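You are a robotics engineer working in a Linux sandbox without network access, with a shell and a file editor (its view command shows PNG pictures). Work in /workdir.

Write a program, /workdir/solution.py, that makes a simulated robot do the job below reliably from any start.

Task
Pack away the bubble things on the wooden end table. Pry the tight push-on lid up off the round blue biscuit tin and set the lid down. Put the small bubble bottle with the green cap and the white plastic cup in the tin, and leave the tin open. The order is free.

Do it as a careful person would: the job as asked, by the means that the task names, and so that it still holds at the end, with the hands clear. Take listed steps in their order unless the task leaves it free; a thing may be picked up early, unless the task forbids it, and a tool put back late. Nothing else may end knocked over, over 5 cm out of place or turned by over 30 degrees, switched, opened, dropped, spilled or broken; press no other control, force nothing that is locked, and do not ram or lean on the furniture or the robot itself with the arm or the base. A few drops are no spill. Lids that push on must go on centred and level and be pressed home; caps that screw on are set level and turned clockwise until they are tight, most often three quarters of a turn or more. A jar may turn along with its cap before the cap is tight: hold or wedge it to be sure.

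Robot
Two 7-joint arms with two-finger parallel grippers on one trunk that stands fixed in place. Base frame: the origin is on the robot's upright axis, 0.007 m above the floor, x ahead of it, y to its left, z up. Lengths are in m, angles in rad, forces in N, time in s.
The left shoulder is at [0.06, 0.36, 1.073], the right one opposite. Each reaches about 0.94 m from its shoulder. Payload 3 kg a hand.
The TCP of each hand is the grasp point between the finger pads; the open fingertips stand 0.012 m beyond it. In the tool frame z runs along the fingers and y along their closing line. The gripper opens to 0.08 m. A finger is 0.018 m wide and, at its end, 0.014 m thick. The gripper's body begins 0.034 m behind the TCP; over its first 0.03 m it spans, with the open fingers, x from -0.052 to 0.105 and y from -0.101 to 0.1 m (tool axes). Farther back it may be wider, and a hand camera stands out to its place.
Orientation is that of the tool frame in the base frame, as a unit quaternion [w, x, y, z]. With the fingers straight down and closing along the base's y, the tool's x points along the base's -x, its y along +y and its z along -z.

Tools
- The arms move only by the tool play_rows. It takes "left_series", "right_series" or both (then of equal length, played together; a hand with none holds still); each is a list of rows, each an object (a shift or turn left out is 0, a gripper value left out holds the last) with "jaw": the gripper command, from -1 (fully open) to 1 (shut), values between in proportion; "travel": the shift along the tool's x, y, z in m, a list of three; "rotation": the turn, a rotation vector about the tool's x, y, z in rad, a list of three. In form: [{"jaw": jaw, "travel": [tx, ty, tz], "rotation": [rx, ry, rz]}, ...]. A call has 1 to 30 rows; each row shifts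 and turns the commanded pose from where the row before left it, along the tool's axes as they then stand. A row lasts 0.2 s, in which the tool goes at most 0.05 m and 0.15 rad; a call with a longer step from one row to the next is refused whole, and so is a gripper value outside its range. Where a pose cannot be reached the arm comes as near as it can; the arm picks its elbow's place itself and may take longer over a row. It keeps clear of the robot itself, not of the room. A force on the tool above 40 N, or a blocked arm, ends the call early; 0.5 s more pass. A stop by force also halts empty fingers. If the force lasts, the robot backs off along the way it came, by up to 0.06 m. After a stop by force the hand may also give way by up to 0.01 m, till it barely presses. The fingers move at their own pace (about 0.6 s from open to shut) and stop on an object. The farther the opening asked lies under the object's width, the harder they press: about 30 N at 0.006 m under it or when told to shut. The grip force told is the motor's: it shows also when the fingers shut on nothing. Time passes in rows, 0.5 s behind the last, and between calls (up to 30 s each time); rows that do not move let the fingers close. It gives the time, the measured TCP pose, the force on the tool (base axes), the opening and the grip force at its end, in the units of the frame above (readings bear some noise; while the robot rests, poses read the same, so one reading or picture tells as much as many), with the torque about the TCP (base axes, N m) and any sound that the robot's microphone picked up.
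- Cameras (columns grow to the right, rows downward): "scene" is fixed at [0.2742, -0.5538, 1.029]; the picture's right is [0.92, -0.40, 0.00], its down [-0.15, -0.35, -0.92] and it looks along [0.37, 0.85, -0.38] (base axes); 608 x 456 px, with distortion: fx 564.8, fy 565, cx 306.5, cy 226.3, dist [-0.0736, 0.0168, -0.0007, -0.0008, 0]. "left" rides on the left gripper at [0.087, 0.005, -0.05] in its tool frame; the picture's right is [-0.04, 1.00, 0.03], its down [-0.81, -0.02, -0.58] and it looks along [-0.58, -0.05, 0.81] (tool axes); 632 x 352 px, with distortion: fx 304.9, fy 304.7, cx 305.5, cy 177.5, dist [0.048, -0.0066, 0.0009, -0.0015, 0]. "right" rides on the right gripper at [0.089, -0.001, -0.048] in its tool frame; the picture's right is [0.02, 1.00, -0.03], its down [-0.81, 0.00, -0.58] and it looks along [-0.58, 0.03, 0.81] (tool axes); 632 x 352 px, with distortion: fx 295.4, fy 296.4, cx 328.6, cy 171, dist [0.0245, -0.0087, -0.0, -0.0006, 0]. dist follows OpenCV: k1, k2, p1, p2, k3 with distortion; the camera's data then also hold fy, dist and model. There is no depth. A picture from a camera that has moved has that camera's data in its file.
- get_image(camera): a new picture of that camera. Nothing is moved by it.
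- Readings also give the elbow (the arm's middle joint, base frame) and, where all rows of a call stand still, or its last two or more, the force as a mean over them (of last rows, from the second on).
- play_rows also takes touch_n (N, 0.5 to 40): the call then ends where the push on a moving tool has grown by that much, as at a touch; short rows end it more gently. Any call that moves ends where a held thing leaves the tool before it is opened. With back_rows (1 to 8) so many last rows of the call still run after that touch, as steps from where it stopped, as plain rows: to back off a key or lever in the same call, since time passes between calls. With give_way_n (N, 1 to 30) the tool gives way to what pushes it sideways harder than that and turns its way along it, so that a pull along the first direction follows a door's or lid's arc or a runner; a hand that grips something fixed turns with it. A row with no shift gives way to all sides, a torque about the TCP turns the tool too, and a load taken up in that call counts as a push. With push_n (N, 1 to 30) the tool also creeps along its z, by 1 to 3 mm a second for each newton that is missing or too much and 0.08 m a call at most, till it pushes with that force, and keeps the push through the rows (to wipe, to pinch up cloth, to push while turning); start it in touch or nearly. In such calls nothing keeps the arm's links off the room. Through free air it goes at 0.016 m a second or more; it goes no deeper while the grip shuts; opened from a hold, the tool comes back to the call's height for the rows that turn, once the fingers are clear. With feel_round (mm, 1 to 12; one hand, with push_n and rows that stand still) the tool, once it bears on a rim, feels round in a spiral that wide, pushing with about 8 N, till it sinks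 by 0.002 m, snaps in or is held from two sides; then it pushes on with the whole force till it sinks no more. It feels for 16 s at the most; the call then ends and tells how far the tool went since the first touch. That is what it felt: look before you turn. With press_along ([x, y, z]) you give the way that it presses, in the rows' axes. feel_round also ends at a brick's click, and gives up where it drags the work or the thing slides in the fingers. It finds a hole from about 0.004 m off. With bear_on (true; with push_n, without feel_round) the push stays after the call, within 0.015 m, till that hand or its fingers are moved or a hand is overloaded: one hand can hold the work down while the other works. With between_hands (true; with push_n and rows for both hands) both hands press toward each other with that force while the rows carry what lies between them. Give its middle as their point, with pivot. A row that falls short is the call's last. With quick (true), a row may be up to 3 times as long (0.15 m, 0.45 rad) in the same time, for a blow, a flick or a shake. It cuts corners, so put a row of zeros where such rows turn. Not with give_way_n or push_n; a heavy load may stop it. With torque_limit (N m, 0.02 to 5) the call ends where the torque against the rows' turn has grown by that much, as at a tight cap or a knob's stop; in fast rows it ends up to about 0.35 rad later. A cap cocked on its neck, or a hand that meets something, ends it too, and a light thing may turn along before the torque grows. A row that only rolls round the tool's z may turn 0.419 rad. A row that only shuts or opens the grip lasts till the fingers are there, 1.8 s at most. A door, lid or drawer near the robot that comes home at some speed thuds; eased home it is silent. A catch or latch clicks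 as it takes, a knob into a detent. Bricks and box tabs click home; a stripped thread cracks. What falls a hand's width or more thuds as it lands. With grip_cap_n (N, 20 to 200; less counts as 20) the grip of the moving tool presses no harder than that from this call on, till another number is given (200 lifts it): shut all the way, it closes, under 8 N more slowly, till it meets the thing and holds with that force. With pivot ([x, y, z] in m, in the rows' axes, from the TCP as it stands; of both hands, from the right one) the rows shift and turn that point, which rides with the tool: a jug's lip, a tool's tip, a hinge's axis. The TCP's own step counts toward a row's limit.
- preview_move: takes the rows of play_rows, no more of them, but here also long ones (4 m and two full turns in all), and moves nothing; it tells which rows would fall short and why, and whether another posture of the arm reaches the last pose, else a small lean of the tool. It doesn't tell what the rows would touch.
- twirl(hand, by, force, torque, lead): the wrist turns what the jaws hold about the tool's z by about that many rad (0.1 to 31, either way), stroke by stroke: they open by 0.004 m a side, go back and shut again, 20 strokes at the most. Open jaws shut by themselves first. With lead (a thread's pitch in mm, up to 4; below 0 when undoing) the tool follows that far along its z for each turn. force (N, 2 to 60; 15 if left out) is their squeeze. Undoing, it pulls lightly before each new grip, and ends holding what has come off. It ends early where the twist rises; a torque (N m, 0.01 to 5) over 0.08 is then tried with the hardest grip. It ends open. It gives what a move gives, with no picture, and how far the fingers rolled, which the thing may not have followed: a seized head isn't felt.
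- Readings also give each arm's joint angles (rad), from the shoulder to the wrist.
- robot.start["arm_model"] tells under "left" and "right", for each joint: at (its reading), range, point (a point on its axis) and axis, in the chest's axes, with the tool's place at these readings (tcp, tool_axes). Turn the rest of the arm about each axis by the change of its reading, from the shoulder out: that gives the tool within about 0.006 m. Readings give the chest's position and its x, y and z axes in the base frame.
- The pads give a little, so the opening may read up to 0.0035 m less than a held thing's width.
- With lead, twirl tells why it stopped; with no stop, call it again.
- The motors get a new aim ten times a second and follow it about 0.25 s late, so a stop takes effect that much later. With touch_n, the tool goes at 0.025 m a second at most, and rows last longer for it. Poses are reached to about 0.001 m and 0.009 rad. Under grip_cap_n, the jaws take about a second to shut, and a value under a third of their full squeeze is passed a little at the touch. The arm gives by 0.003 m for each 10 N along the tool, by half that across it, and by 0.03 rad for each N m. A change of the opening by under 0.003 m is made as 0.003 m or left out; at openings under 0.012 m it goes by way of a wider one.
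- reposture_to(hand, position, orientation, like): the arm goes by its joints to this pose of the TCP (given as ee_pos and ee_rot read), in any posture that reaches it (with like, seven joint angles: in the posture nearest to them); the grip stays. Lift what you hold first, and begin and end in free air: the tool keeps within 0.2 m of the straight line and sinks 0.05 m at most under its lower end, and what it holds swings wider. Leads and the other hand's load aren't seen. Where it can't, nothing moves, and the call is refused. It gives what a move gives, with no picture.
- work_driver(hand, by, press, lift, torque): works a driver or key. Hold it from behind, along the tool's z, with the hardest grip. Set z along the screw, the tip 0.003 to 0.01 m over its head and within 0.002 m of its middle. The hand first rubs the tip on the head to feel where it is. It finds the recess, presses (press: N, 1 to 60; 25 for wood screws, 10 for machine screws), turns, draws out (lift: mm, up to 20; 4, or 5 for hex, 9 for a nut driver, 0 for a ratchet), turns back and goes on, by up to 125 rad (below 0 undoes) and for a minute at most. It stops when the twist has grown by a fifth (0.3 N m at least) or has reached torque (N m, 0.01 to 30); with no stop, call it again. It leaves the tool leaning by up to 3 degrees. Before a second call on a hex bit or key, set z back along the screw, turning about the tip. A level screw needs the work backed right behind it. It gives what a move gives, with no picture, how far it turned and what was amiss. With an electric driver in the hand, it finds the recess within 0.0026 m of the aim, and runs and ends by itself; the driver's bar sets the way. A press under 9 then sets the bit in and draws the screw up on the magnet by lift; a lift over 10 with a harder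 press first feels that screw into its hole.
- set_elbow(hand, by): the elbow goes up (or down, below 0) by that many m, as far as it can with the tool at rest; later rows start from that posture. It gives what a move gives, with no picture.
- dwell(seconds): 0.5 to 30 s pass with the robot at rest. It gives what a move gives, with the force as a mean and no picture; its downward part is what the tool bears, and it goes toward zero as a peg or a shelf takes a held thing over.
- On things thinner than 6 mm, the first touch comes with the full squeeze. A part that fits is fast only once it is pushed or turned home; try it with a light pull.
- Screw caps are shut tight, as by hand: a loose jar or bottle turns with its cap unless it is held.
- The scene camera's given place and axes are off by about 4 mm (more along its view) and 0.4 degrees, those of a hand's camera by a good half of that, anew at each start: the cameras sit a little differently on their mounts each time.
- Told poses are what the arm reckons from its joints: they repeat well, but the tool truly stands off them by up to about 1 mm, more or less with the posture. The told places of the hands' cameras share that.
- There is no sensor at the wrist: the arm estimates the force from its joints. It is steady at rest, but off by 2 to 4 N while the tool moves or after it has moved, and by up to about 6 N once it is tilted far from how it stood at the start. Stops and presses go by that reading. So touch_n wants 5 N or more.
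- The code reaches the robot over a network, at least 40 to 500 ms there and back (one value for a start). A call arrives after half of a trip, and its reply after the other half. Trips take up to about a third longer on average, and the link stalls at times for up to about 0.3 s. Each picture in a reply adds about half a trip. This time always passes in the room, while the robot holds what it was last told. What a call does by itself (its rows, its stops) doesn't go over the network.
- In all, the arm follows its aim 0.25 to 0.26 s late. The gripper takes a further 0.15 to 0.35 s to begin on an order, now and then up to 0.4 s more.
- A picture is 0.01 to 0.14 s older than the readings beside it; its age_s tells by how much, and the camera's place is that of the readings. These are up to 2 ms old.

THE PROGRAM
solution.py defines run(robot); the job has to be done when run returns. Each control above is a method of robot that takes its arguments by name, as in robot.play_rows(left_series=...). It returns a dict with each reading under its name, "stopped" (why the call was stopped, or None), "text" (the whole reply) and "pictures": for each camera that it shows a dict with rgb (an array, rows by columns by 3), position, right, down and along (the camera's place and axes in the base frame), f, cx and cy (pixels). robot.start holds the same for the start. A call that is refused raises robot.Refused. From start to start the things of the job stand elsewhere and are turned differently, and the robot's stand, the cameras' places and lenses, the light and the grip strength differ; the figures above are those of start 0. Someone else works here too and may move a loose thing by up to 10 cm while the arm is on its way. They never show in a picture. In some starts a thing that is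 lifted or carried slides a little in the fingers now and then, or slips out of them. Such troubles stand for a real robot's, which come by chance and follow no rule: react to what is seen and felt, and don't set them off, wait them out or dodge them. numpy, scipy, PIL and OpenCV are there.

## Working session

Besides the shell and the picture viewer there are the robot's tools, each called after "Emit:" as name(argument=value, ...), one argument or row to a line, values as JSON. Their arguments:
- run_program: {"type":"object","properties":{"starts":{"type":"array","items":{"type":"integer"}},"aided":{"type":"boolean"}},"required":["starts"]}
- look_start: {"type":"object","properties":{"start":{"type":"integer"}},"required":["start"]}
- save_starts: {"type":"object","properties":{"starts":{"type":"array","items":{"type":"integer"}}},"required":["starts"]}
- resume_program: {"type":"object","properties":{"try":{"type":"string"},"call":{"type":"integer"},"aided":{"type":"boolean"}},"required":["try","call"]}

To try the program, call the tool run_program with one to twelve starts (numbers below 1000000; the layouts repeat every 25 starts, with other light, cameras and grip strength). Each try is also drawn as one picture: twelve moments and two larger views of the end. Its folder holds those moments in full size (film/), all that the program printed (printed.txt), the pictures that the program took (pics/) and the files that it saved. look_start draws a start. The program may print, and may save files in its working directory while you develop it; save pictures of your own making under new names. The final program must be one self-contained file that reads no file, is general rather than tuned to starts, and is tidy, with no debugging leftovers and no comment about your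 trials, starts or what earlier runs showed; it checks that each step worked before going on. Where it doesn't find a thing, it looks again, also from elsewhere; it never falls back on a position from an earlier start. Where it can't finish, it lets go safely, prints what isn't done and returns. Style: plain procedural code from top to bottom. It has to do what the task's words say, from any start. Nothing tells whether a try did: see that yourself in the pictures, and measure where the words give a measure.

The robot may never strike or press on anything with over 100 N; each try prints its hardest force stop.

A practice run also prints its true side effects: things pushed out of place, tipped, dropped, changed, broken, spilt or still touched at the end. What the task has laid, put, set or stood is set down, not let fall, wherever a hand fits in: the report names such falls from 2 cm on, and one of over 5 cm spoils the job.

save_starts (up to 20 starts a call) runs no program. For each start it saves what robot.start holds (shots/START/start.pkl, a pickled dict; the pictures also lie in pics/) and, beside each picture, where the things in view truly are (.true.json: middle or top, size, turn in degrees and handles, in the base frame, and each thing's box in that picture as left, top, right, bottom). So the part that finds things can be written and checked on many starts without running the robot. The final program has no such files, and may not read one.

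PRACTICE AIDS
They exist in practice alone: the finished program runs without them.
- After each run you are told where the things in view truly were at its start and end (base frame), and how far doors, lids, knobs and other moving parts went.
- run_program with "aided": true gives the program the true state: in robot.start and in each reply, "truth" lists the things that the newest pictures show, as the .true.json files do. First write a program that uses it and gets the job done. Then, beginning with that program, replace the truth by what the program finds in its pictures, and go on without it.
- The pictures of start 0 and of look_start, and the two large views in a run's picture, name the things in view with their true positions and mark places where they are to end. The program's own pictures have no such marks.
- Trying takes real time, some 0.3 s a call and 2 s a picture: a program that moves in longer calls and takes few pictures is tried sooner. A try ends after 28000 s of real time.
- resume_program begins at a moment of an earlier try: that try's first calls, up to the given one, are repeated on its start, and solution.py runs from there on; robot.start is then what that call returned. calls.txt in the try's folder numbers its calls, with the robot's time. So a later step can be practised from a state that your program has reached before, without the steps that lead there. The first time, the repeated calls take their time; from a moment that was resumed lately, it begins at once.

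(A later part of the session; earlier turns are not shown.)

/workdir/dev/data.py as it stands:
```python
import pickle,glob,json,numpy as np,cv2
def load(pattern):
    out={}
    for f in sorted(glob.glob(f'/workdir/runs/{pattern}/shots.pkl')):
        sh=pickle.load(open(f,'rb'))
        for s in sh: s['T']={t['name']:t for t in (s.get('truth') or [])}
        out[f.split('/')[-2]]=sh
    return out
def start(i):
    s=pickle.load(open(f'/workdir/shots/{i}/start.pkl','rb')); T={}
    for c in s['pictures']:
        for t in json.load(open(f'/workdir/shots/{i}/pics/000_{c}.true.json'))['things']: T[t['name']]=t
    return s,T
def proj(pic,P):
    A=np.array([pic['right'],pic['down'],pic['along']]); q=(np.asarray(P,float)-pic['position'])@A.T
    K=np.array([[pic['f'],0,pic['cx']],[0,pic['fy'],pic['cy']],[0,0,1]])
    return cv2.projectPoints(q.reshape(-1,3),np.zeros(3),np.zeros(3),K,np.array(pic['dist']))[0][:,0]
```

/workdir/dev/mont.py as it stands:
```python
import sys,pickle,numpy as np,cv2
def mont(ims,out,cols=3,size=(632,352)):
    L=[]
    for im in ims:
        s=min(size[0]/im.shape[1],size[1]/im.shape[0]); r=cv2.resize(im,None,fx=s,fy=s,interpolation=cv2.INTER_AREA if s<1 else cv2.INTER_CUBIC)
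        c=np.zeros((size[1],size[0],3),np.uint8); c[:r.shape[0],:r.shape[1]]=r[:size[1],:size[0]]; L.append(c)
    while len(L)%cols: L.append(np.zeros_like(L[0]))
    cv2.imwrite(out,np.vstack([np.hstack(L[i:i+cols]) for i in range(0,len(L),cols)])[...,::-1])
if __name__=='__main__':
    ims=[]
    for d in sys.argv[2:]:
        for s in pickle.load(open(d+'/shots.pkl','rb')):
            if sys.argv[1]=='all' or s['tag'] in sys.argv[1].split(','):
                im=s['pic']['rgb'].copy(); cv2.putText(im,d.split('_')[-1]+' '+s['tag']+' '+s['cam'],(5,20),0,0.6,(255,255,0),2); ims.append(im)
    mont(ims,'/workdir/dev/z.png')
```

```bash
cd /workdir; cat > dev/see.py <<'E'
"""Take the lid off the biscuit tin, set it on the table, and stand the cup and the bubble bottle in the tin.

Things are found by fitting their known round outlines to the cameras' pictures. A thing's pose is its
"foot" (the middle of its underside) and its "axis" (from the foot towards its top).
"""
import cv2
import numpy as np
from scipy.spatial.transform import Rotation

UP = np.array([0.0, 0.0, 1.0])

# Sizes of the things, in m.
TABLE_HALF = np.array([0.24, 0.27])
TIN_RADIUS, TIN_HEIGHT, TIN_FLOOR = 0.098, 0.085, 0.004
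LID_RADIUS, LID_SEAT, LID_FACE = 0.101, 0.071, 0.018

# A shape is a stack of bands: (low, radius there, high, radius there, colour, upper end).
# The upper end is "open" (a rim), "shut" (a face of the band's colour) or "covered" by the next band.
SHAPES = {
    "cup": [(0.0, 0.0235, 0.090, 0.0335, "white", "open")],
    "bottle": [(0.0, 0.028, 0.100, 0.028, "pale", "covered"), (0.116, 0.0212, 0.140, 0.0212, "green", "shut")],
    "tin": [(0.0, TIN_RADIUS, TIN_HEIGHT, TIN_RADIUS, "blue", "open")],
    "lid": [(0.0, LID_RADIUS, 0.015, LID_RADIUS, "blue", "shut"), (0.029, 0.0105, 0.032, 0.0105, None, "open")],
    "shut tin": [(0.0, TIN_RADIUS, LID_SEAT, TIN_RADIUS, "blue", "covered"),
                 (LID_SEAT, LID_RADIUS, 0.086, LID_RADIUS, "blue", "shut"),
                 (0.100, 0.0105, 0.103, 0.0105, None, "open")],
}


# ---------------------------------------------------------------- seeing

def unit(v):
    return v / np.maximum(np.linalg.norm(v, axis=-1, keepdims=True), 1e-9)


def level(angle):
    """Level unit vectors at these angles about the vertical."""
    return np.stack([np.cos(angle), np.sin(angle), np.zeros_like(angle)], axis=-1)


def ramp(x, zero, one):
    return np.clip((x - zero) / (one - zero), 0, 1)


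def make_view(picture):
    """Undistort a picture and work out its edge directions and how well each pixel fits each colour."""
    lens = np.array([[picture["f"], 0, picture["cx"]], [0, picture.get("fy", picture["f"]), picture["cy"]], [0, 0, 1]])
    rgb = np.ascontiguousarray(picture["rgb"], dtype=np.float32)
    maps = cv2.initUndistortRectifyMap(lens, np.array(picture.get("dist", np.zeros(5)), float), None, lens,
                                       rgb.shape[1::-1], cv2.CV_32FC1)
    rgb = cv2.remap(rgb, *maps, cv2.INTER_LINEAR, borderMode=cv2.BORDER_REPLICATE)
    red, green, blue = cv2.split(np.log(cv2.GaussianBlur(rgb, (0, 0), 0.9) + 12))
    light, warm, tint = (red + green + blue) / 3, red - blue, green - (red + blue) / 2
    edges = 0
    for channel in (light, warm, tint):
        gx, gy = cv2.Sobel(channel, -1, 1, 0, scale=0.125), cv2.Sobel(channel, -1, 0, 1, scale=0.125)
        edges = edges + cv2.merge([gx * gx - gy * gy, 2 * gx * gy, gx * gx + gy * gy])
    plain = ramp(abs(warm), 0.36, 0.14)
    colours = {"blue": ramp(-warm, 0.25, 0.55) * ramp(light, 3.5, 3.9) * ramp(abs(tint), 0.5, 0.3),
               "green": ramp(np.minimum(green - red, green - blue), 0.25, 0.55),
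               "white": plain * ramp(abs(tint), 0.16, 0.08) * ramp(light, 3.9, 4.5),
               "pale": plain * ramp(tint, 0.02, 0.1) * ramp(light, 3.7, 4.1)}
    turn = np.array([picture["right"], picture["down"], picture["along"]], float)
    return {"eye": np.array(picture["position"], float), "matrix": lens @ turn, "f": picture["f"],
            "edges": edges, "colours": colours, "fields": {}}


def project(view, points):
    q = (points - view["eye"]) @ view["matrix"].T
    pixels = q[..., :2] / np.maximum(q[..., 2:], 1e-3)
    return np.where(q[..., 2:] > 0.01, np.clip(pixels, -1e4, 1e4), -1e4).astype(np.float32)


def sample(image, pixels):
    return cv2.remap(image, pixels, None, cv2.INTER_LINEAR, borderMode=cv2.BORDER_CONSTANT)


def edge_match(view, points, tangents, grain):
    """From -1 to 1 for each point: does an edge run along the tangent within about `grain` metres of it?"""
    distance = np.linalg.norm(points[:, 0].mean(axis=0) - view["eye"])
    blur = 2 ** (round(2 * np.log2(np.clip(0.5 * grain * view["f"] / distance, 0.5, 8))) / 2)
    if blur not in view["fields"]:
        tensor = cv2.GaussianBlur(view["edges"], (0, 0), blur)
        view["fields"][blur] = tensor[..., :2] / (tensor[..., 2:] + 0.0012 / (1 + blur))
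    pixels = project(view, points)
    way = unit(project(view, points + 0.002 * tangents) - pixels)
    field = sample(view["fields"][blur], pixels)
    return field[..., 0] * (way[..., 1] ** 2 - way[..., 0] ** 2) - field[..., 1] * 2 * way[..., 0] * way[..., 1]


def shape_score(name, view, feet, axes, grain):
    """How well the view shows the named shape at each pose: 0 for not at all, near 1 for plainly."""
    sight = view["eye"] - feet
    above = np.sum(sight * axes, axis=1, keepdims=True)
    aside = np.linalg.norm(sight - above * axes, axis=1, keepdims=True)
    front = unit(sight - above * axes)
    frames = np.stack([front, np.cross(axes, front), axes], axis=1)

    def turned(angle, radius, height):
        angle, radius, height = np.broadcast_arrays(angle, radius, height)
        return np.stack([radius * np.cos(angle), radius * np.sin(angle), height], axis=-1) @ frames

    def colour_share(colour, angle, radius, height):
        return sample(view["colours"][colour], project(view, feet[:, None] + turned(angle, radius, height))).mean(axis=1)

    ring = np.linspace(-np.pi, np.pi, 24, endpoint=False)[None] + np.pi / 24
    part = np.tile(np.linspace(0.08, 0.92, 6), 2)[None]
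    side = np.repeat([-1.0, 1.0], 6)[None]
    points, tangents, weights, colours = [], [], [], []
    for low, r_low, high, r_high, colour, end in SHAPES[name]:
        slope = (r_high - r_low) / (high - low)
        spread = np.arccos(np.clip((r_low + slope * (above - low)) / np.maximum(aside, 1e-6), -1, 1))
        heights, radii = low + part * (high - low), r_low + part * (r_high - r_low)
        near = abs(ring) < spread
        for height, radius, shown in ((low, r_low, near | ((above < low) & (low == 0))),
                                      (high, r_high, near | (above > high) & (end != "covered"))):
            points.append(turned(ring, radius, height))
            tangents.append(turned(ring + np.pi / 2, 1.0, 0.0))
            weights.append(shown * np.sqrt(radius) / 4)
        points.append(turned(side * spread, radii, heights))
        tangents.append(turned(side * spread, slope, 1.0))
        weights.append((spread > 0.05) * np.ones_like(part) * (high - low))
        if colour:
            inside = colour_share(colour, side * spread * (0.8 - 0.6 * part[:, ::-1]), radii, heights)
            if end == "shut":
                inside = (inside + 2 * colour_share(colour, ring[:, ::2], 0.8 * r_high, high)) / 3
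            colours.append(inside - 0.7 * colour_share(colour, side * spread, radii + 0.004 + grain, heights))
    weights = np.hstack(weights)
    match = edge_match(view, feet[:, None] + np.hstack(points), np.hstack(tangents), grain)
    return 0.65 * (match * weights).sum(axis=1) / weights.sum(axis=1) + 0.35 * np.mean(colours, axis=0)


def table_score(view, middles, axes, grain):
    """The same for the table top's four edges; `axes` run along its shorter side."""
    along, across = axes[:, None], np.cross(UP, axes)[:, None]
    steps = np.linspace(-0.92, 0.92, 14)[None, :, None]
    points, tangents = [], []
    for sign in (-1, 1):
        points += [sign * TABLE_HALF[0] * along + steps * TABLE_HALF[1] * across,
                   sign * TABLE_HALF[1] * across + steps * TABLE_HALF[0] * along]
        tangents += [across + 0 * steps, along + 0 * steps]
    return edge_match(view, middles[:, None] + np.hstack(points), np.hstack(tangents), grain).mean(axis=1)


def scores(name, views, feet, axes, grain):
    """Scores of poses, one row for each view."""
    axes = np.broadcast_to(axes, feet.shape)
    chunks = [slice(i, i + 3000) for i in range(0, len(feet), 3000)]
    return np.array([np.concatenate([table_score(view, feet[c], axes[c], grain) if name == "table" else
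                                     shape_score(name, view, feet[c], axes[c], grain) for c in chunks])
                     for view in views])


def polish(name, views, foot, axis, shift, turn):
    """Improve a pose by sampling ever more closely round it. `shift` and `turn` give each coordinate's freedom."""
    random = np.random.default_rng(0)
    pose, spread = np.r_[foot, axis], np.r_[np.ones(3) * shift, np.ones(3) * turn]
    for grain in (0.006, 0.006, 0.004, 0.003, 0.002, 0.0015, 0.001, 0.001):
        tries = pose + spread * random.standard_normal((40 * np.count_nonzero(spread), 6))
        tries[0] = pose
        tries[:, 3:] = unit(tries[:, 3:])
        best = tries[np.argsort(-scores(name, views, tries[:, :3], tries[:, 3:], grain).sum(axis=0))[:len(tries) // 8]]
        pose, spread = best.mean(axis=0), np.where(spread > 0, 0.35 * spread + 0.75 * best.std(axis=0), 0)
    foot, axis = pose[:3], unit(pose[3:])
    each = scores(name, views, foot[None], axis, 0.003)[:, 0]
    return {"foot": foot, "axis": axis, "score": each.max(), "total": each.sum()}


def find(name, views, feet, axes, grain, shift, turn=0.0):
    """The best pose of a thing, polished from the few best of the given candidates that lie well apart."""
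    axes = np.broadcast_to(axes, feet.shape)
    total = scores(name, views, feet, axes, grain).sum(axis=0)
    found = []
    for _ in range(3):
        i = np.argmax(total)
        found.append(polish(name, views, feet[i], axes[i], shift, turn))
        total[np.linalg.norm(feet - feet[i], axis=1) + 0.05 * np.linalg.norm(axes - axes[i], axis=1) < 0.02] = -np.inf
    return max(found, key=lambda thing: thing["total"])


def grid(middle, half, step):
    """Points on a regular grid within `half` (x, y, z) of the middle."""
    lines = [np.arange(-round(h / step), round(h / step) + 1) * step for h in half]
    return middle + np.stack(np.meshgrid(*lines), axis=-1).reshape(-1, 3)


def combined(feet, axes):
    """Every foot with every axis."""
    return np.repeat(feet, len(axes), axis=0), np.tile(axes, (len(feet), 1))
E
cat > dev/t1.py <<'E'
import sys,time; sys.path.insert(0,'/workdir/dev')
from data import *; from see import *
np.set_printoptions(precision=1,suppress=True,linewidth=200)
def foot(T,n): t=T[n]; return np.array([*t['centre'][:2],t['foot_top_z'][0]])
for i in range(25):
    s,T=start(i); t0=time.time()
    V=[make_view(s['pictures'][c]) for c in('scene','left','right')]
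    f=find('shut tin',V,grid(np.array([.65,0,.52]),(.35,.7,.12),.03),UP,.03,.015)
    print(i,1000*(f['foot']-foot(T,'biscuit tin')),'%.2f %.2f'%(f['score'],f['total']),'%.1fs'%(time.time()-t0))
E
python3 dev/t1.py
```

```text
0 [-0.3  0.9  1.8] 0.82 1.95 1.4s
1 [-0.4  1.9  3.1] 0.83 2.00 1.3s
2 [ 3.8 -4.3 -3.5] 0.64 1.33 1.3s
3 [ 4.9  1.5 -4.1] 0.87 2.15 1.3s
4 [ 0.2 -2.   1.5] 0.74 1.81 1.4s
5 [1.8 0.  0.8] 0.81 1.91 1.2s
6 [-0.5 -0.   3.7] 0.76 1.79 1.3s
7 [1.1 1.6 4.5] 0.89 2.17 1.3s
8 [ 2.3 -1.9 -0.1] 0.81 1.90 1.3s
9 [ 0.1 -4.  -0.4] 0.80 2.05 1.3s
10 [ 1.   1.9 -1.2] 0.90 2.26 1.2s
11 [ 0.4 -2.3  2.3] 0.89 2.20 1.3s
12 [ 1.7 -0.   0.1] 0.77 1.79 1.3s
13 [-3.2 -0.5  2.3] 0.82 1.69 1.3s
14 [ 0.5 -0.9  3.6] 0.78 1.92 1.4s
15 [ 0.6 -0.2 -0.1] 0.75 1.48 1.3s
16 [0.8 1.2 2.6] 0.85 2.00 1.3s
17 [1.9 2.1 0.5] 0.83 2.28 1.3s
18 [-1.3  1.8  1.8] 0.89 2.02 1.3s
19 [-0.4 -0.6  3.1] 0.89 2.14 1.3s
20 [-0.9 -2.8  2.1] 0.82 1.92 1.3s
21 [ 0.4 -2.8  3.5] 0.82 2.28 1.3s
22 [-0.  -2.9 -3.1] 0.89 1.91 1.4s
23 [ 4.4 -2.7 -1.4] 0.90 1.93 1.3s
24 [ 1.1 -1.   2.1] 0.78 2.20 1.3s
```

```bash
cd /workdir; ls dev runs; cat > dev/t2.py <<'E'
import sys,time; sys.path.insert(0,'/workdir/dev')
from data import *; from see import *
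np.set_printoptions(precision=1,suppress=True,linewidth=200)
def foot(T,n): t=T[n]; return np.array([*t['centre'][:2],t['foot_top_z'][0]])
for k,sh in load('00[567]*').items():
    t0=time.time()
    use=[s for s in sh if s['tag'] in('park','over')][:3]; T={}
    for s in use: T.update(s['T'])
    V=[make_view(s['pic']) for s in use]; H=[v for v,s in zip(V,use) if s['cam']!='scene']
    tin=find('shut tin',V,grid(np.array([.65,0,.52]),(.35,.7,.12),.03),UP,.03,.015)
    tin=polish('shut tin',H,tin['foot'],UP,.004,0); c=tin['foot']
    o=f"{k[4:]:8} tin {1000*(c-foot(T,'biscuit tin'))}"
    ty=np.radians(T['biscuit tin']['yaw']+7); tc=foot(T,'biscuit tin')+0.05*level(ty)
    tb=find('table',V,*combined(grid(c,(.2,.2,0),.015),level(np.radians(np.arange(0,180,3)))),.02,(.008,.008,0),(.03,.03,0))
    o+=f" table {1000*(tb['foot']-tc)[:2]} {(np.degrees(np.arctan2(tb['axis'][1],tb['axis'][0])-ty)+90)%180-90:.1f} {tb['score']:.2f} {tb['total']:.2f}"
    for n,key in(('cup','plastic cup'),('bottle','bubble bottle')):
        f=find(n,V,grid(tb['foot'],(.36,.36,0),.008),UP,.008,(.004,.004,0))
        o+=f" {n} {1000*(f['foot']-foot(T,key))[:2]} {f['score']:.2f} {f['total']:.2f}"
    print(o,'%.1fs'%(time.time()-t0))
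E
python3 dev/t2.py
```

```text
dev:
aided1.py
col.py
data.py
lib.py
m_left_0.png
m_left_18.png
m_left_9.png
m_right_0.png
m_right_18.png
m_right_9.png
m_scene_0.png
m_scene_18.png
m_scene_9.png
mont.py
prof.py
see.py
sum.py
t1.py
z.png

runs:
002_start1
004_start0
005_start1
005_start2
005_start3
005_start31
005_start4
005_start5
005_start57
005_start9
006_start0
006_start2
006_start3
006_start4
007_start10
007_start11
007_start12
007_start13
007_start14
007_start15
007_start16
007_start17
007_start2
007_start6
007_start7
007_start8
start1   tin [-2.6  1.   4.9] table [-9.  -8.2] 0.0 0.50 1.21 cup [0.2 1. ] 0.95 2.47 bottle [-0.4  2.1] 0.85 2.10 3.2s
start2   tin [ 6.3 -4.2 -4.2] table [-3.5 -5.1] -0.4 0.73 1.76 cup [-2.4 -1.2] 0.69 1.51 bottle [ 3.5 -4.5] 0.89 1.78 2.9s
start3   tin [ 4.8 -0.5 -0.2] table [ 3.8 -4.1] -0.3 0.76 1.55 cup [3.1 0.2] 0.95 2.04 bottle [ 3.5 -0. ] 0.85 2.11 2.9s
start31  tin [ 4.7 -1.4 -6. ] table [ 4.4 -4.4] -0.3 0.66 1.71 cup [ 4.9 -3.7] 0.94 2.39 bottle [11.1 -3. ] 0.72 1.92 2.9s
start4   tin [ 3.2 -0.7 -4.3] table [ 1.8 -4.4] 0.2 0.79 1.72 cup [ 0.7 -2.2] 0.96 2.40 bottle [ 1.6 -2.8] 0.81 1.74 2.9s
start5   tin [ 1.5 -0.6  0.8] table [ 4.1 -3.7] -0.8 0.74 1.48 cup [0.7 0.2] 0.93 2.67 bottle [-0.1  0.5] 0.83 2.38 2.8s
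start57  tin [ 0.5 -0.2 -1.1] table [-5.   1.5] 0.2 0.65 1.51 cup [-2.2 -0.6] 0.92 2.63 bottle [-2.5 -0.7] 0.78 2.06 2.8s
start9   tin [ 0.3 -1.6  1.7] table [-9. -5.] -0.1 0.50 1.16 cup [-1.1 -0.8] 0.88 1.63 bottle [-1.2  0.7] 0.75 1.37 2.9s
start0   tin [ 6.5 -1.9 -2.7] table [ 1.9 -3.2] -0.1 0.76 1.93 cup [-1.1 -0. ] 0.82 2.08 bottle [ 0.8 -0.7] 0.82 2.08 3.0s
start2   tin [ 6.1 -4.5 -4.1] table [-3.7 -5.3] -0.4 0.74 1.79 cup [ 0.8 -1.9] 0.90 1.61 bottle [ 3.6 -4.4] 0.86 1.73 3.2s
start3   tin [4.7 0.  1. ] table [ 4.1 -4.5] -0.4 0.80 1.72 cup [3.3 0.7] 0.95 2.06 bottle [ 3.4 -0.1] 0.85 2.10 3.2s
start4   tin [ 3.8 -0.5 -5. ] table [ 2.4 -4.7] 0.4 0.80 1.88 cup [ 1.3 -2.5] 0.96 2.37 bottle [ 2.2 -3.1] 0.78 1.68 3.2s
start10  tin [ 3.2  1.1 -2.7] table [-0.7 -3.9] -0.1 0.78 1.92 cup [-0.5  0.4] 0.93 2.75 bottle [-1.5  0.7] 0.81 2.30 3.2s
start11  tin [ 3.9 -3.   0.2] table [-2.9 -4.4] -0.5 0.67 1.66 cup [-3.9 -2.8] 0.81 2.20 bottle [-1.5 -2.5] 0.79 1.97 3.2s
start12  tin [ 3.3 -2.1  0.4] table [ 0.1 -2.9] 0.1 0.80 1.82 cup [ 3.3 -1.4] 0.94 2.49 bottle [ 3.6 -2. ] 0.84 1.84 3.1s
start13  tin [ 0.6 -0.4 -1.7] table [ 0.7 -3.3] 0.8 0.79 1.71 cup [-2.9  0.4] 0.91 2.08 bottle [-3.1 -0.4] 0.82 2.36 3.1s
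start14  tin [ 2.5 -4.5  3.7] table [-1.9 -7.2] 1.3 0.64 1.76 cup [-1.2 -2.8] 0.97 2.80 bottle [-2.8 -3.5] 0.87 2.38 3.1s
start15  tin [ 0.7 -1.3 -0.7] table [-4.8 -1. ] 0.9 0.64 1.43 cup [ 0.2 -0.3] 0.96 2.81 bottle [ 1.1 -0.5] 0.86 2.28 3.0s
start16  tin [ 2.1 -2.7 -1.1] table [-2.6 -6.6] -0.6 0.64 1.35 cup [-1.1 -2.4] 0.92 2.10 bottle [-0.3  0.3] 0.86 2.11 3.0s
start17  tin [0.8 0.8 1.4] table [-0.5 -1.1] 1.0 0.68 1.65 cup [2. 2.] 0.95 2.59 bottle [3.1 1. ] 0.79 2.00 2.9s
start2   tin [ 6.1 -4.5 -4.1] table [-3.7 -5.3] -0.4 0.74 1.79 cup [ 0.8 -1.9] 0.90 1.61 bottle [ 3.6 -4.4] 0.86 1.73 2.9s
start6   tin [-1.5 -1.7  4.4] table [-0.8 -3.8] -0.3 0.69 1.51 cup [-1.7  0.3] 0.80 1.64 bottle [ 1.5 -1.4] 0.80 2.19 3.0s
start7   tin [ 6.6 -1.1 -5.8] table [ 4.9 -4.6] -0.4 0.81 1.73 cup [ 5.7 -5.4] 0.94 1.91 bottle [10.1  1.4] 0.82 1.76 3.0s
start8   tin [ 1.8 -1.   4. ] table [ 3.8 -5.1] -0.4 0.68 1.51 cup [ 1.2 -2.4] 0.91 2.61 bottle [ 2.1 -3. ] 0.82 2.11 2.9s
```

```bash
cd /workdir; cat > dev/t3.py <<'E'
import sys,time; sys.path.insert(0,'/workdir/dev')
from data import *; from see import *
np.set_printoptions(precision=1,suppress=True,linewidth=220)
def foot(T,n): t=T[n]; return np.array([*t['centre'][:2],t['foot_top_z'][0]])
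KEY={'cup':'plastic cup','bottle':'bubble bottle','tin':'biscuit tin','lid':'lid','shut tin':'biscuit tin'}
R={}
def rec(tag,f,T,n): R.setdefault(tag,[]).append([*(1000*(f['foot']-foot(T,KEY[n]))),np.degrees(np.arccos(f['axis'][2])),100*f['score']])
for k,sh in load('00[67]*').items():
    for i,s in enumerate(sh):
        T=s['T']; V=[make_view(s['pic'])]; p=np.array(s['state'].get(s['cam']+'_ee_pos',[0,0,0]))
        near=min((n for n in('cup','bottle') if KEY[n] in T),key=lambda n:np.linalg.norm(foot(T,KEY[n])[:2]-p[:2]),default=None)
        if s['tag']=='lid_above':
            c=foot(T,'biscuit tin')
            rec('lid_above xy',find('shut tin',V,grid(c+[.003,.002,0],(.12,.12,0),.006),UP,.006,(.004,.004,0)),T,'tin')
            rec('lid_above xyz',polish('shut tin',V,c+[.003,.002,.003],UP,.004,0),T,'tin')
            rec('lid_above lid5',polish('lid',V,foot(T,'lid')+[.003,.002,.003],UP,.004,(.05,.05,0)),T,'lid')
        if s['tag'] in('above','high','held'):
            c=foot(T,KEY[near])
            rec(s['tag']+' '+near,find(near,V,grid(c+[.003,.002,0],(.12,.12,0),.005),UP,.005,(.003,.003,0)),T,near)
        if s['tag']=='carry':
            c=foot(T,KEY[near])
            if T[KEY[near]]['tilt']<5: rec('carry '+near,polish(near,V,c+[.003,.002,.003],UP,.005,(.08,.08,0)),T,near)
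            c=foot(T,'biscuit tin'); rec('carry tin',find('tin',V,grid(c+[.003,.002,0],(.12,.12,0),.006),UP,.006,(.004,.004,0)),T,'tin')
        if s['tag'] in('end','over2') and s['cam']!='scene':
            V.append(make_view(sh[i+1]['pic'])); c=foot(T,'biscuit tin')
            rec('open tin',find('tin',V,grid(c+[.003,.002,0],(.12,.12,0),.01),UP,.01,(.005,.005,0)),T,'tin')
            rec('open tin as shut',polish('shut tin',V,c,UP,(.005,.005,0),0),T,'tin')
            rec('open tin as lid',polish('lid',V,c+[0,0,.071],UP,(.005,.005,0),0),T,'tin')
            if 'lid' in T: rec('lid down',find('lid',V,grid(c,(.3,.3,0),.015),UP,.015,(.008,.008,0)),T,'lid')
            if s['tag']=='end':
                for n in('cup','bottle'):
                    rec('end '+n,find(n,V,grid(c+[0,0,.004],(.36,.36,0),.008),UP,.008,(.004,.004,0)),T,n)
for t,v in R.items():
    v=np.array(v); print(f'{t:17} n={len(v)} mean',v[:,:4].mean(0),'maxabs',abs(v[:,:4]).max(0),'score',np.percentile(v[:,4],[0,10,50,100]))
E
python3 dev/t3.py; python3 dev/mont.py lost,lost2 runs/007_start10
```

```text
lid_above xy      n=16 mean [ 1.1 -1.   0.   0. ] maxabs [3.5 3.9 0.  0. ] score [48.3 55.1 61.8 95.2]
lid_above xyz     n=16 mean [ 2.2 -1.4 -2.4  0. ] maxabs [3.9 4.6 6.8 0. ] score [59.6 61.1 63.3 95.2]
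lid_above lid5    n=16 mean [ 2.2 -1.3 -2.7  0.7] maxabs [4.1 4.6 6.3 1. ] score [68.1 70.5 74.6 96.8]
open tin          n=47 mean [-0.7  0.3  0.   0. ] maxabs [7.8 3.3 0.  0. ] score [60.6 68.2 82.8 92.7]
open tin as shut  n=47 mean [ 0.7 -0.4  0.   0. ] maxabs [7.4 6.3 0.  0. ] score [42.5 46.1 58.  68.7]
open tin as lid   n=47 mean [-0.9 -1.1 71.   0. ] maxabs [12.7  4.  71.   0. ] score [26.9 36.7 43.8 55.7]
high cup          n=17 mean [ 1.9 -1.3  0.   0. ] maxabs [5.2 4.1 0.  0. ] score [30.6 48.  75.9 95.6]
above cup         n=17 mean [-0.  -2.8  0.   0. ] maxabs [14.5 34.   0.   0. ] score [77.1 83.1 93.5 97.9]
held cup          n=16 mean [-4.   0.3  0.   0. ] maxabs [88.3 16.1  0.   0. ] score [ 4.1 53.3 58.4 70.8]
carry cup         n=15 mean [ 3.1  0.  -5.4  3.1] maxabs [ 5.8  4.  11.8  6.3] score [44.5 53.9 65.4 70.9]
carry tin         n=31 mean [8.7 5.9 0.  0. ] maxabs [131.3 122.1   0.    0. ] score [18.  21.5 28.9 60.6]
high bottle       n=16 mean [ 0.9 -1.4  0.   0. ] maxabs [4.2 4.4 0.  0. ] score [54.9 70.3 79.  89.6]
above bottle      n=16 mean [ 0.7 -1.4  0.   0. ] maxabs [4.  4.6 0.  0. ] score [66.  71.9 81.8 88.8]
held bottle       n=16 mean [-4.3 -0.1  0.   0. ] maxabs [83.  16.2  0.   0. ] score [12.6 48.4 55.3 76.5]
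carry bottle      n=15 mean [ 5.9 -2.2 -6.6  1.5] maxabs [ 8.5  5.  13.5  2.6] score [46.4 47.9 54.  71.5]
lid down          n=24 mean [14.6  8.5 -0.   0. ] maxabs [194.3 108.    0.    0. ] score [44.9 56.3 78.1 94.2]
end cup           n=15 mean [-3.8  5.8 -0.   0. ] maxabs [26.  79.2  0.   0. ] score [36.4 40.6 52.9 72.9]
end bottle        n=15 mean [-1.8 -0.4 -0.   0. ] maxabs [12.1  2.7  0.   0. ] score [51.8 54.5 73.2 81. ]/workdir/dev/see.py:130: RuntimeWarning: invalid value encountered in divide
  return 0.65 * (match * weights).sum(axis=1) / weights.sum(axis=1) + 0.35 * np.mean(colours, axis=0)
```

View /workdir/dev/z.png

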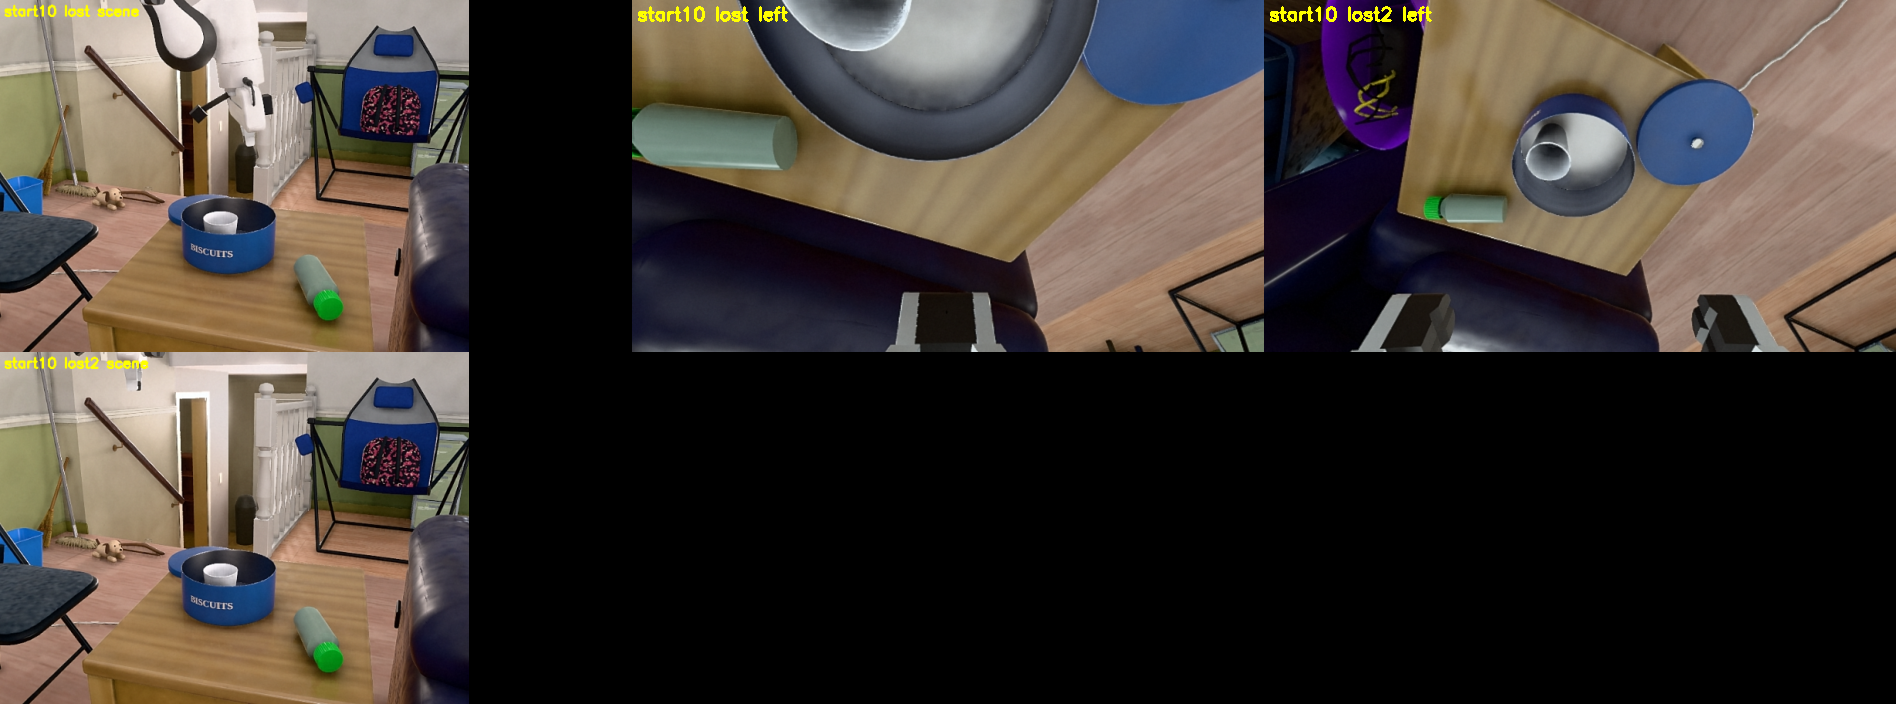

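```bash
cd /workdir; sed -i 's|(match \* weights).sum(axis=1) / weights.sum(axis=1)|(match * weights).sum(axis=1) / (weights.sum(axis=1) + 1e-9)|' dev/see.py; cat > dev/t4.py <<'E'
import sys,time; sys.path.insert(0,'/workdir/dev')
from data import *; from see import *; from mont import mont
np.set_printoptions(precision=1,suppress=True,linewidth=220)
def foot(T,n): t=T[n]; return np.array([*t['centre'][:2],t['foot_top_z'][0]])
KEY={'cup':'plastic cup','bottle':'bubble bottle'}; ims=[]
for k,sh in load('007*').items():
    o=k[4:]
    for i,s in enumerate(sh):
        if s['tag'] in('above','held'):
            T=s['T']; V=[make_view(s['pic'])]; p=np.array(s['state'][s['cam']+'_ee_pos']); q=s['state'][s['cam']+'_ee_rot']; R=Rotation.from_quat([*q[1:],q[0]]).as_matrix()
            n=min(KEY,key=lambda n:np.linalg.norm(foot(T,KEY[n])[:2]-p[:2])); c=foot(T,KEY[n])
            f=find(n,V,grid(c+[.003,.002,0],(.12,.12,0),.005),UP,.005,(.003,.003,0))
            o+=f" | {s['tag'][0]}{s['cam'][0]} {n[0]} {(1000*(f['foot']-c)@R)[:2]} {f['score']:.2f}"
            if k=='007_start16' and n=='cup': ims.append(s['pic']['rgb'])
    print(o)
# sofa: tangent rays in scene pictures, in the table frame
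np.set_printoptions(precision=3)
for i,pxs in((10,[(528,290),(545,222),(516,338)]),(1,[(545,290),(565,215),(537,338)]),(0,[(522,270),(540,192),(513,305)])):
    s,T=start(i); p=s['pictures']['scene']; ty=np.radians(T['biscuit tin']['yaw']+7); tc=foot(T,'biscuit tin')+0.05*level(ty); A=np.array([level(ty),level(ty+np.pi/2),UP])
    for u in pxs:
        d=p['along']+p['right']*(u[0]-p['cx'])/p['f']+p['down']*(u[1]-p['cy'])/p['f']; e=A@(p['position']-tc); d=A@d
        print(i,u,[e+d*(y-e[1])/d[1] for y in(0,0.15,0.3)])
mont(ims,'dev/z.png')
E
python3 dev/t4.py
```

```text
start10 | ar c [-1.7 -0.3] 0.95 | hr c [-5.4 -0.6] 0.58 | al b [1.6 0.1] 0.82 | hl b [-0.5  1.1] 0.57
start11 | ar c [-1.2 -3.7] 0.77 | hr c [-2.9 -2.7] 0.59 | al b [-1.4 -1.3] 0.86 | hl b [-2.9 -1. ] 0.55
start12 | al c [-2.  -0.7] 0.94 | hl c [-3.4 -0.2] 0.58 | al b [-3.  -1.2] 0.77 | hl b [-3.3 -0.7] 0.51
start13 | al c [3.  1.5] 0.90 | hl c [2.7 0.5] 0.55 | al b [2.8 0.9] 0.77 | hl b [2.2 0.8] 0.53
start14 | ar c [-0.2 -3. ] 0.93 | hr c [-0.5 -3.5] 0.61 | al b [-4.9 -2.8] 0.66 | hl b [-9.2 -3.1] 0.73
start15 | ar c [1.5 0.8] 0.98 | hr c [ 1.6 -0.5] 0.71 | ar b [ 1.6 -0.1] 0.89 | hr b [ 1.6 -0.3] 0.77
start16 | ar c [ 19.5 -30.9] 0.96 | ar c [ 2.3 -4.1] 0.97 | hr c [ 2.6 -3.7] 0.62 | al b [-2.6 -0.6] 0.82 | hl b [-3.6 -0.1] 0.66
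start17 | al c [ 0.4 -0.1] 0.91 | hl c [0.7 0.2] 0.62 | al b [0.9 0. ] 0.82 | hl b [1.  0.7] 0.50
start2 | al c [-3.4 -1.5] 0.92 | hl c [-4.1 -1.3] 0.54 | al b [-4.5 -1.1] 0.85 | hl b [-4.9 -1.2] 0.56
start6 | al c [ 0.8 -2.8] 0.92 | hl c [-0.8 -2.9] 0.65 | al b [-0.  -3.6] 0.79 | hl b [ 1.1 -3.2] 0.71
start7 | ar c [-1.1 -2.3] 0.93 | hr c [-3.6 -2.3] 0.63 | al b [-2.1  0.1] 0.88 | hl b [-3.1  0.2] 0.61
start8 | ar c [-5.2 -1.7] 0.87 | hr c [-6.2 -0.9] 0.59 | al b [ 0.  -2.1] 0.74 | hl b [-0.  -2.1] 0.51
10 (528, 290) [array([0.293, 0.   , 0.098]), array([0.318, 0.15 , 0.036]), array([ 0.343,  0.3  , -0.026])]
10 (545, 222) [array([0.304, 0.   , 0.202]), array([0.33, 0.15, 0.16]), array([0.357, 0.3  , 0.117])]
10 (516, 338) [array([0.286, 0.   , 0.019]), array([ 0.309,  0.15 , -0.057]), array([ 0.332,  0.3  , -0.134])]
1 (545, 290) [array([0.299, 0.   , 0.089]), array([0.321, 0.15 , 0.03 ]), array([ 0.342,  0.3  , -0.028])]
1 (565, 215) [array([0.312, 0.   , 0.199]), array([0.336, 0.15 , 0.161]), array([0.36 , 0.3  , 0.122])]
1 (537, 338) [array([0.296, 0.   , 0.014]), array([ 0.317,  0.15 , -0.058]), array([ 0.339,  0.3  , -0.13 ])]
0 (522, 270) [array([0.262, 0.   , 0.102]), array([0.298, 0.15 , 0.03 ]), array([ 0.335,  0.3  , -0.042])]
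0 (540, 192) [array([0.269, 0.   , 0.232]), array([0.307, 0.15 , 0.183]), array([0.345, 0.3  , 0.134])]
0 (513, 305) [array([0.257, 0.   , 0.038]), array([ 0.292,  0.15 , -0.045]), array([ 0.328,  0.3  , -0.129])]
```

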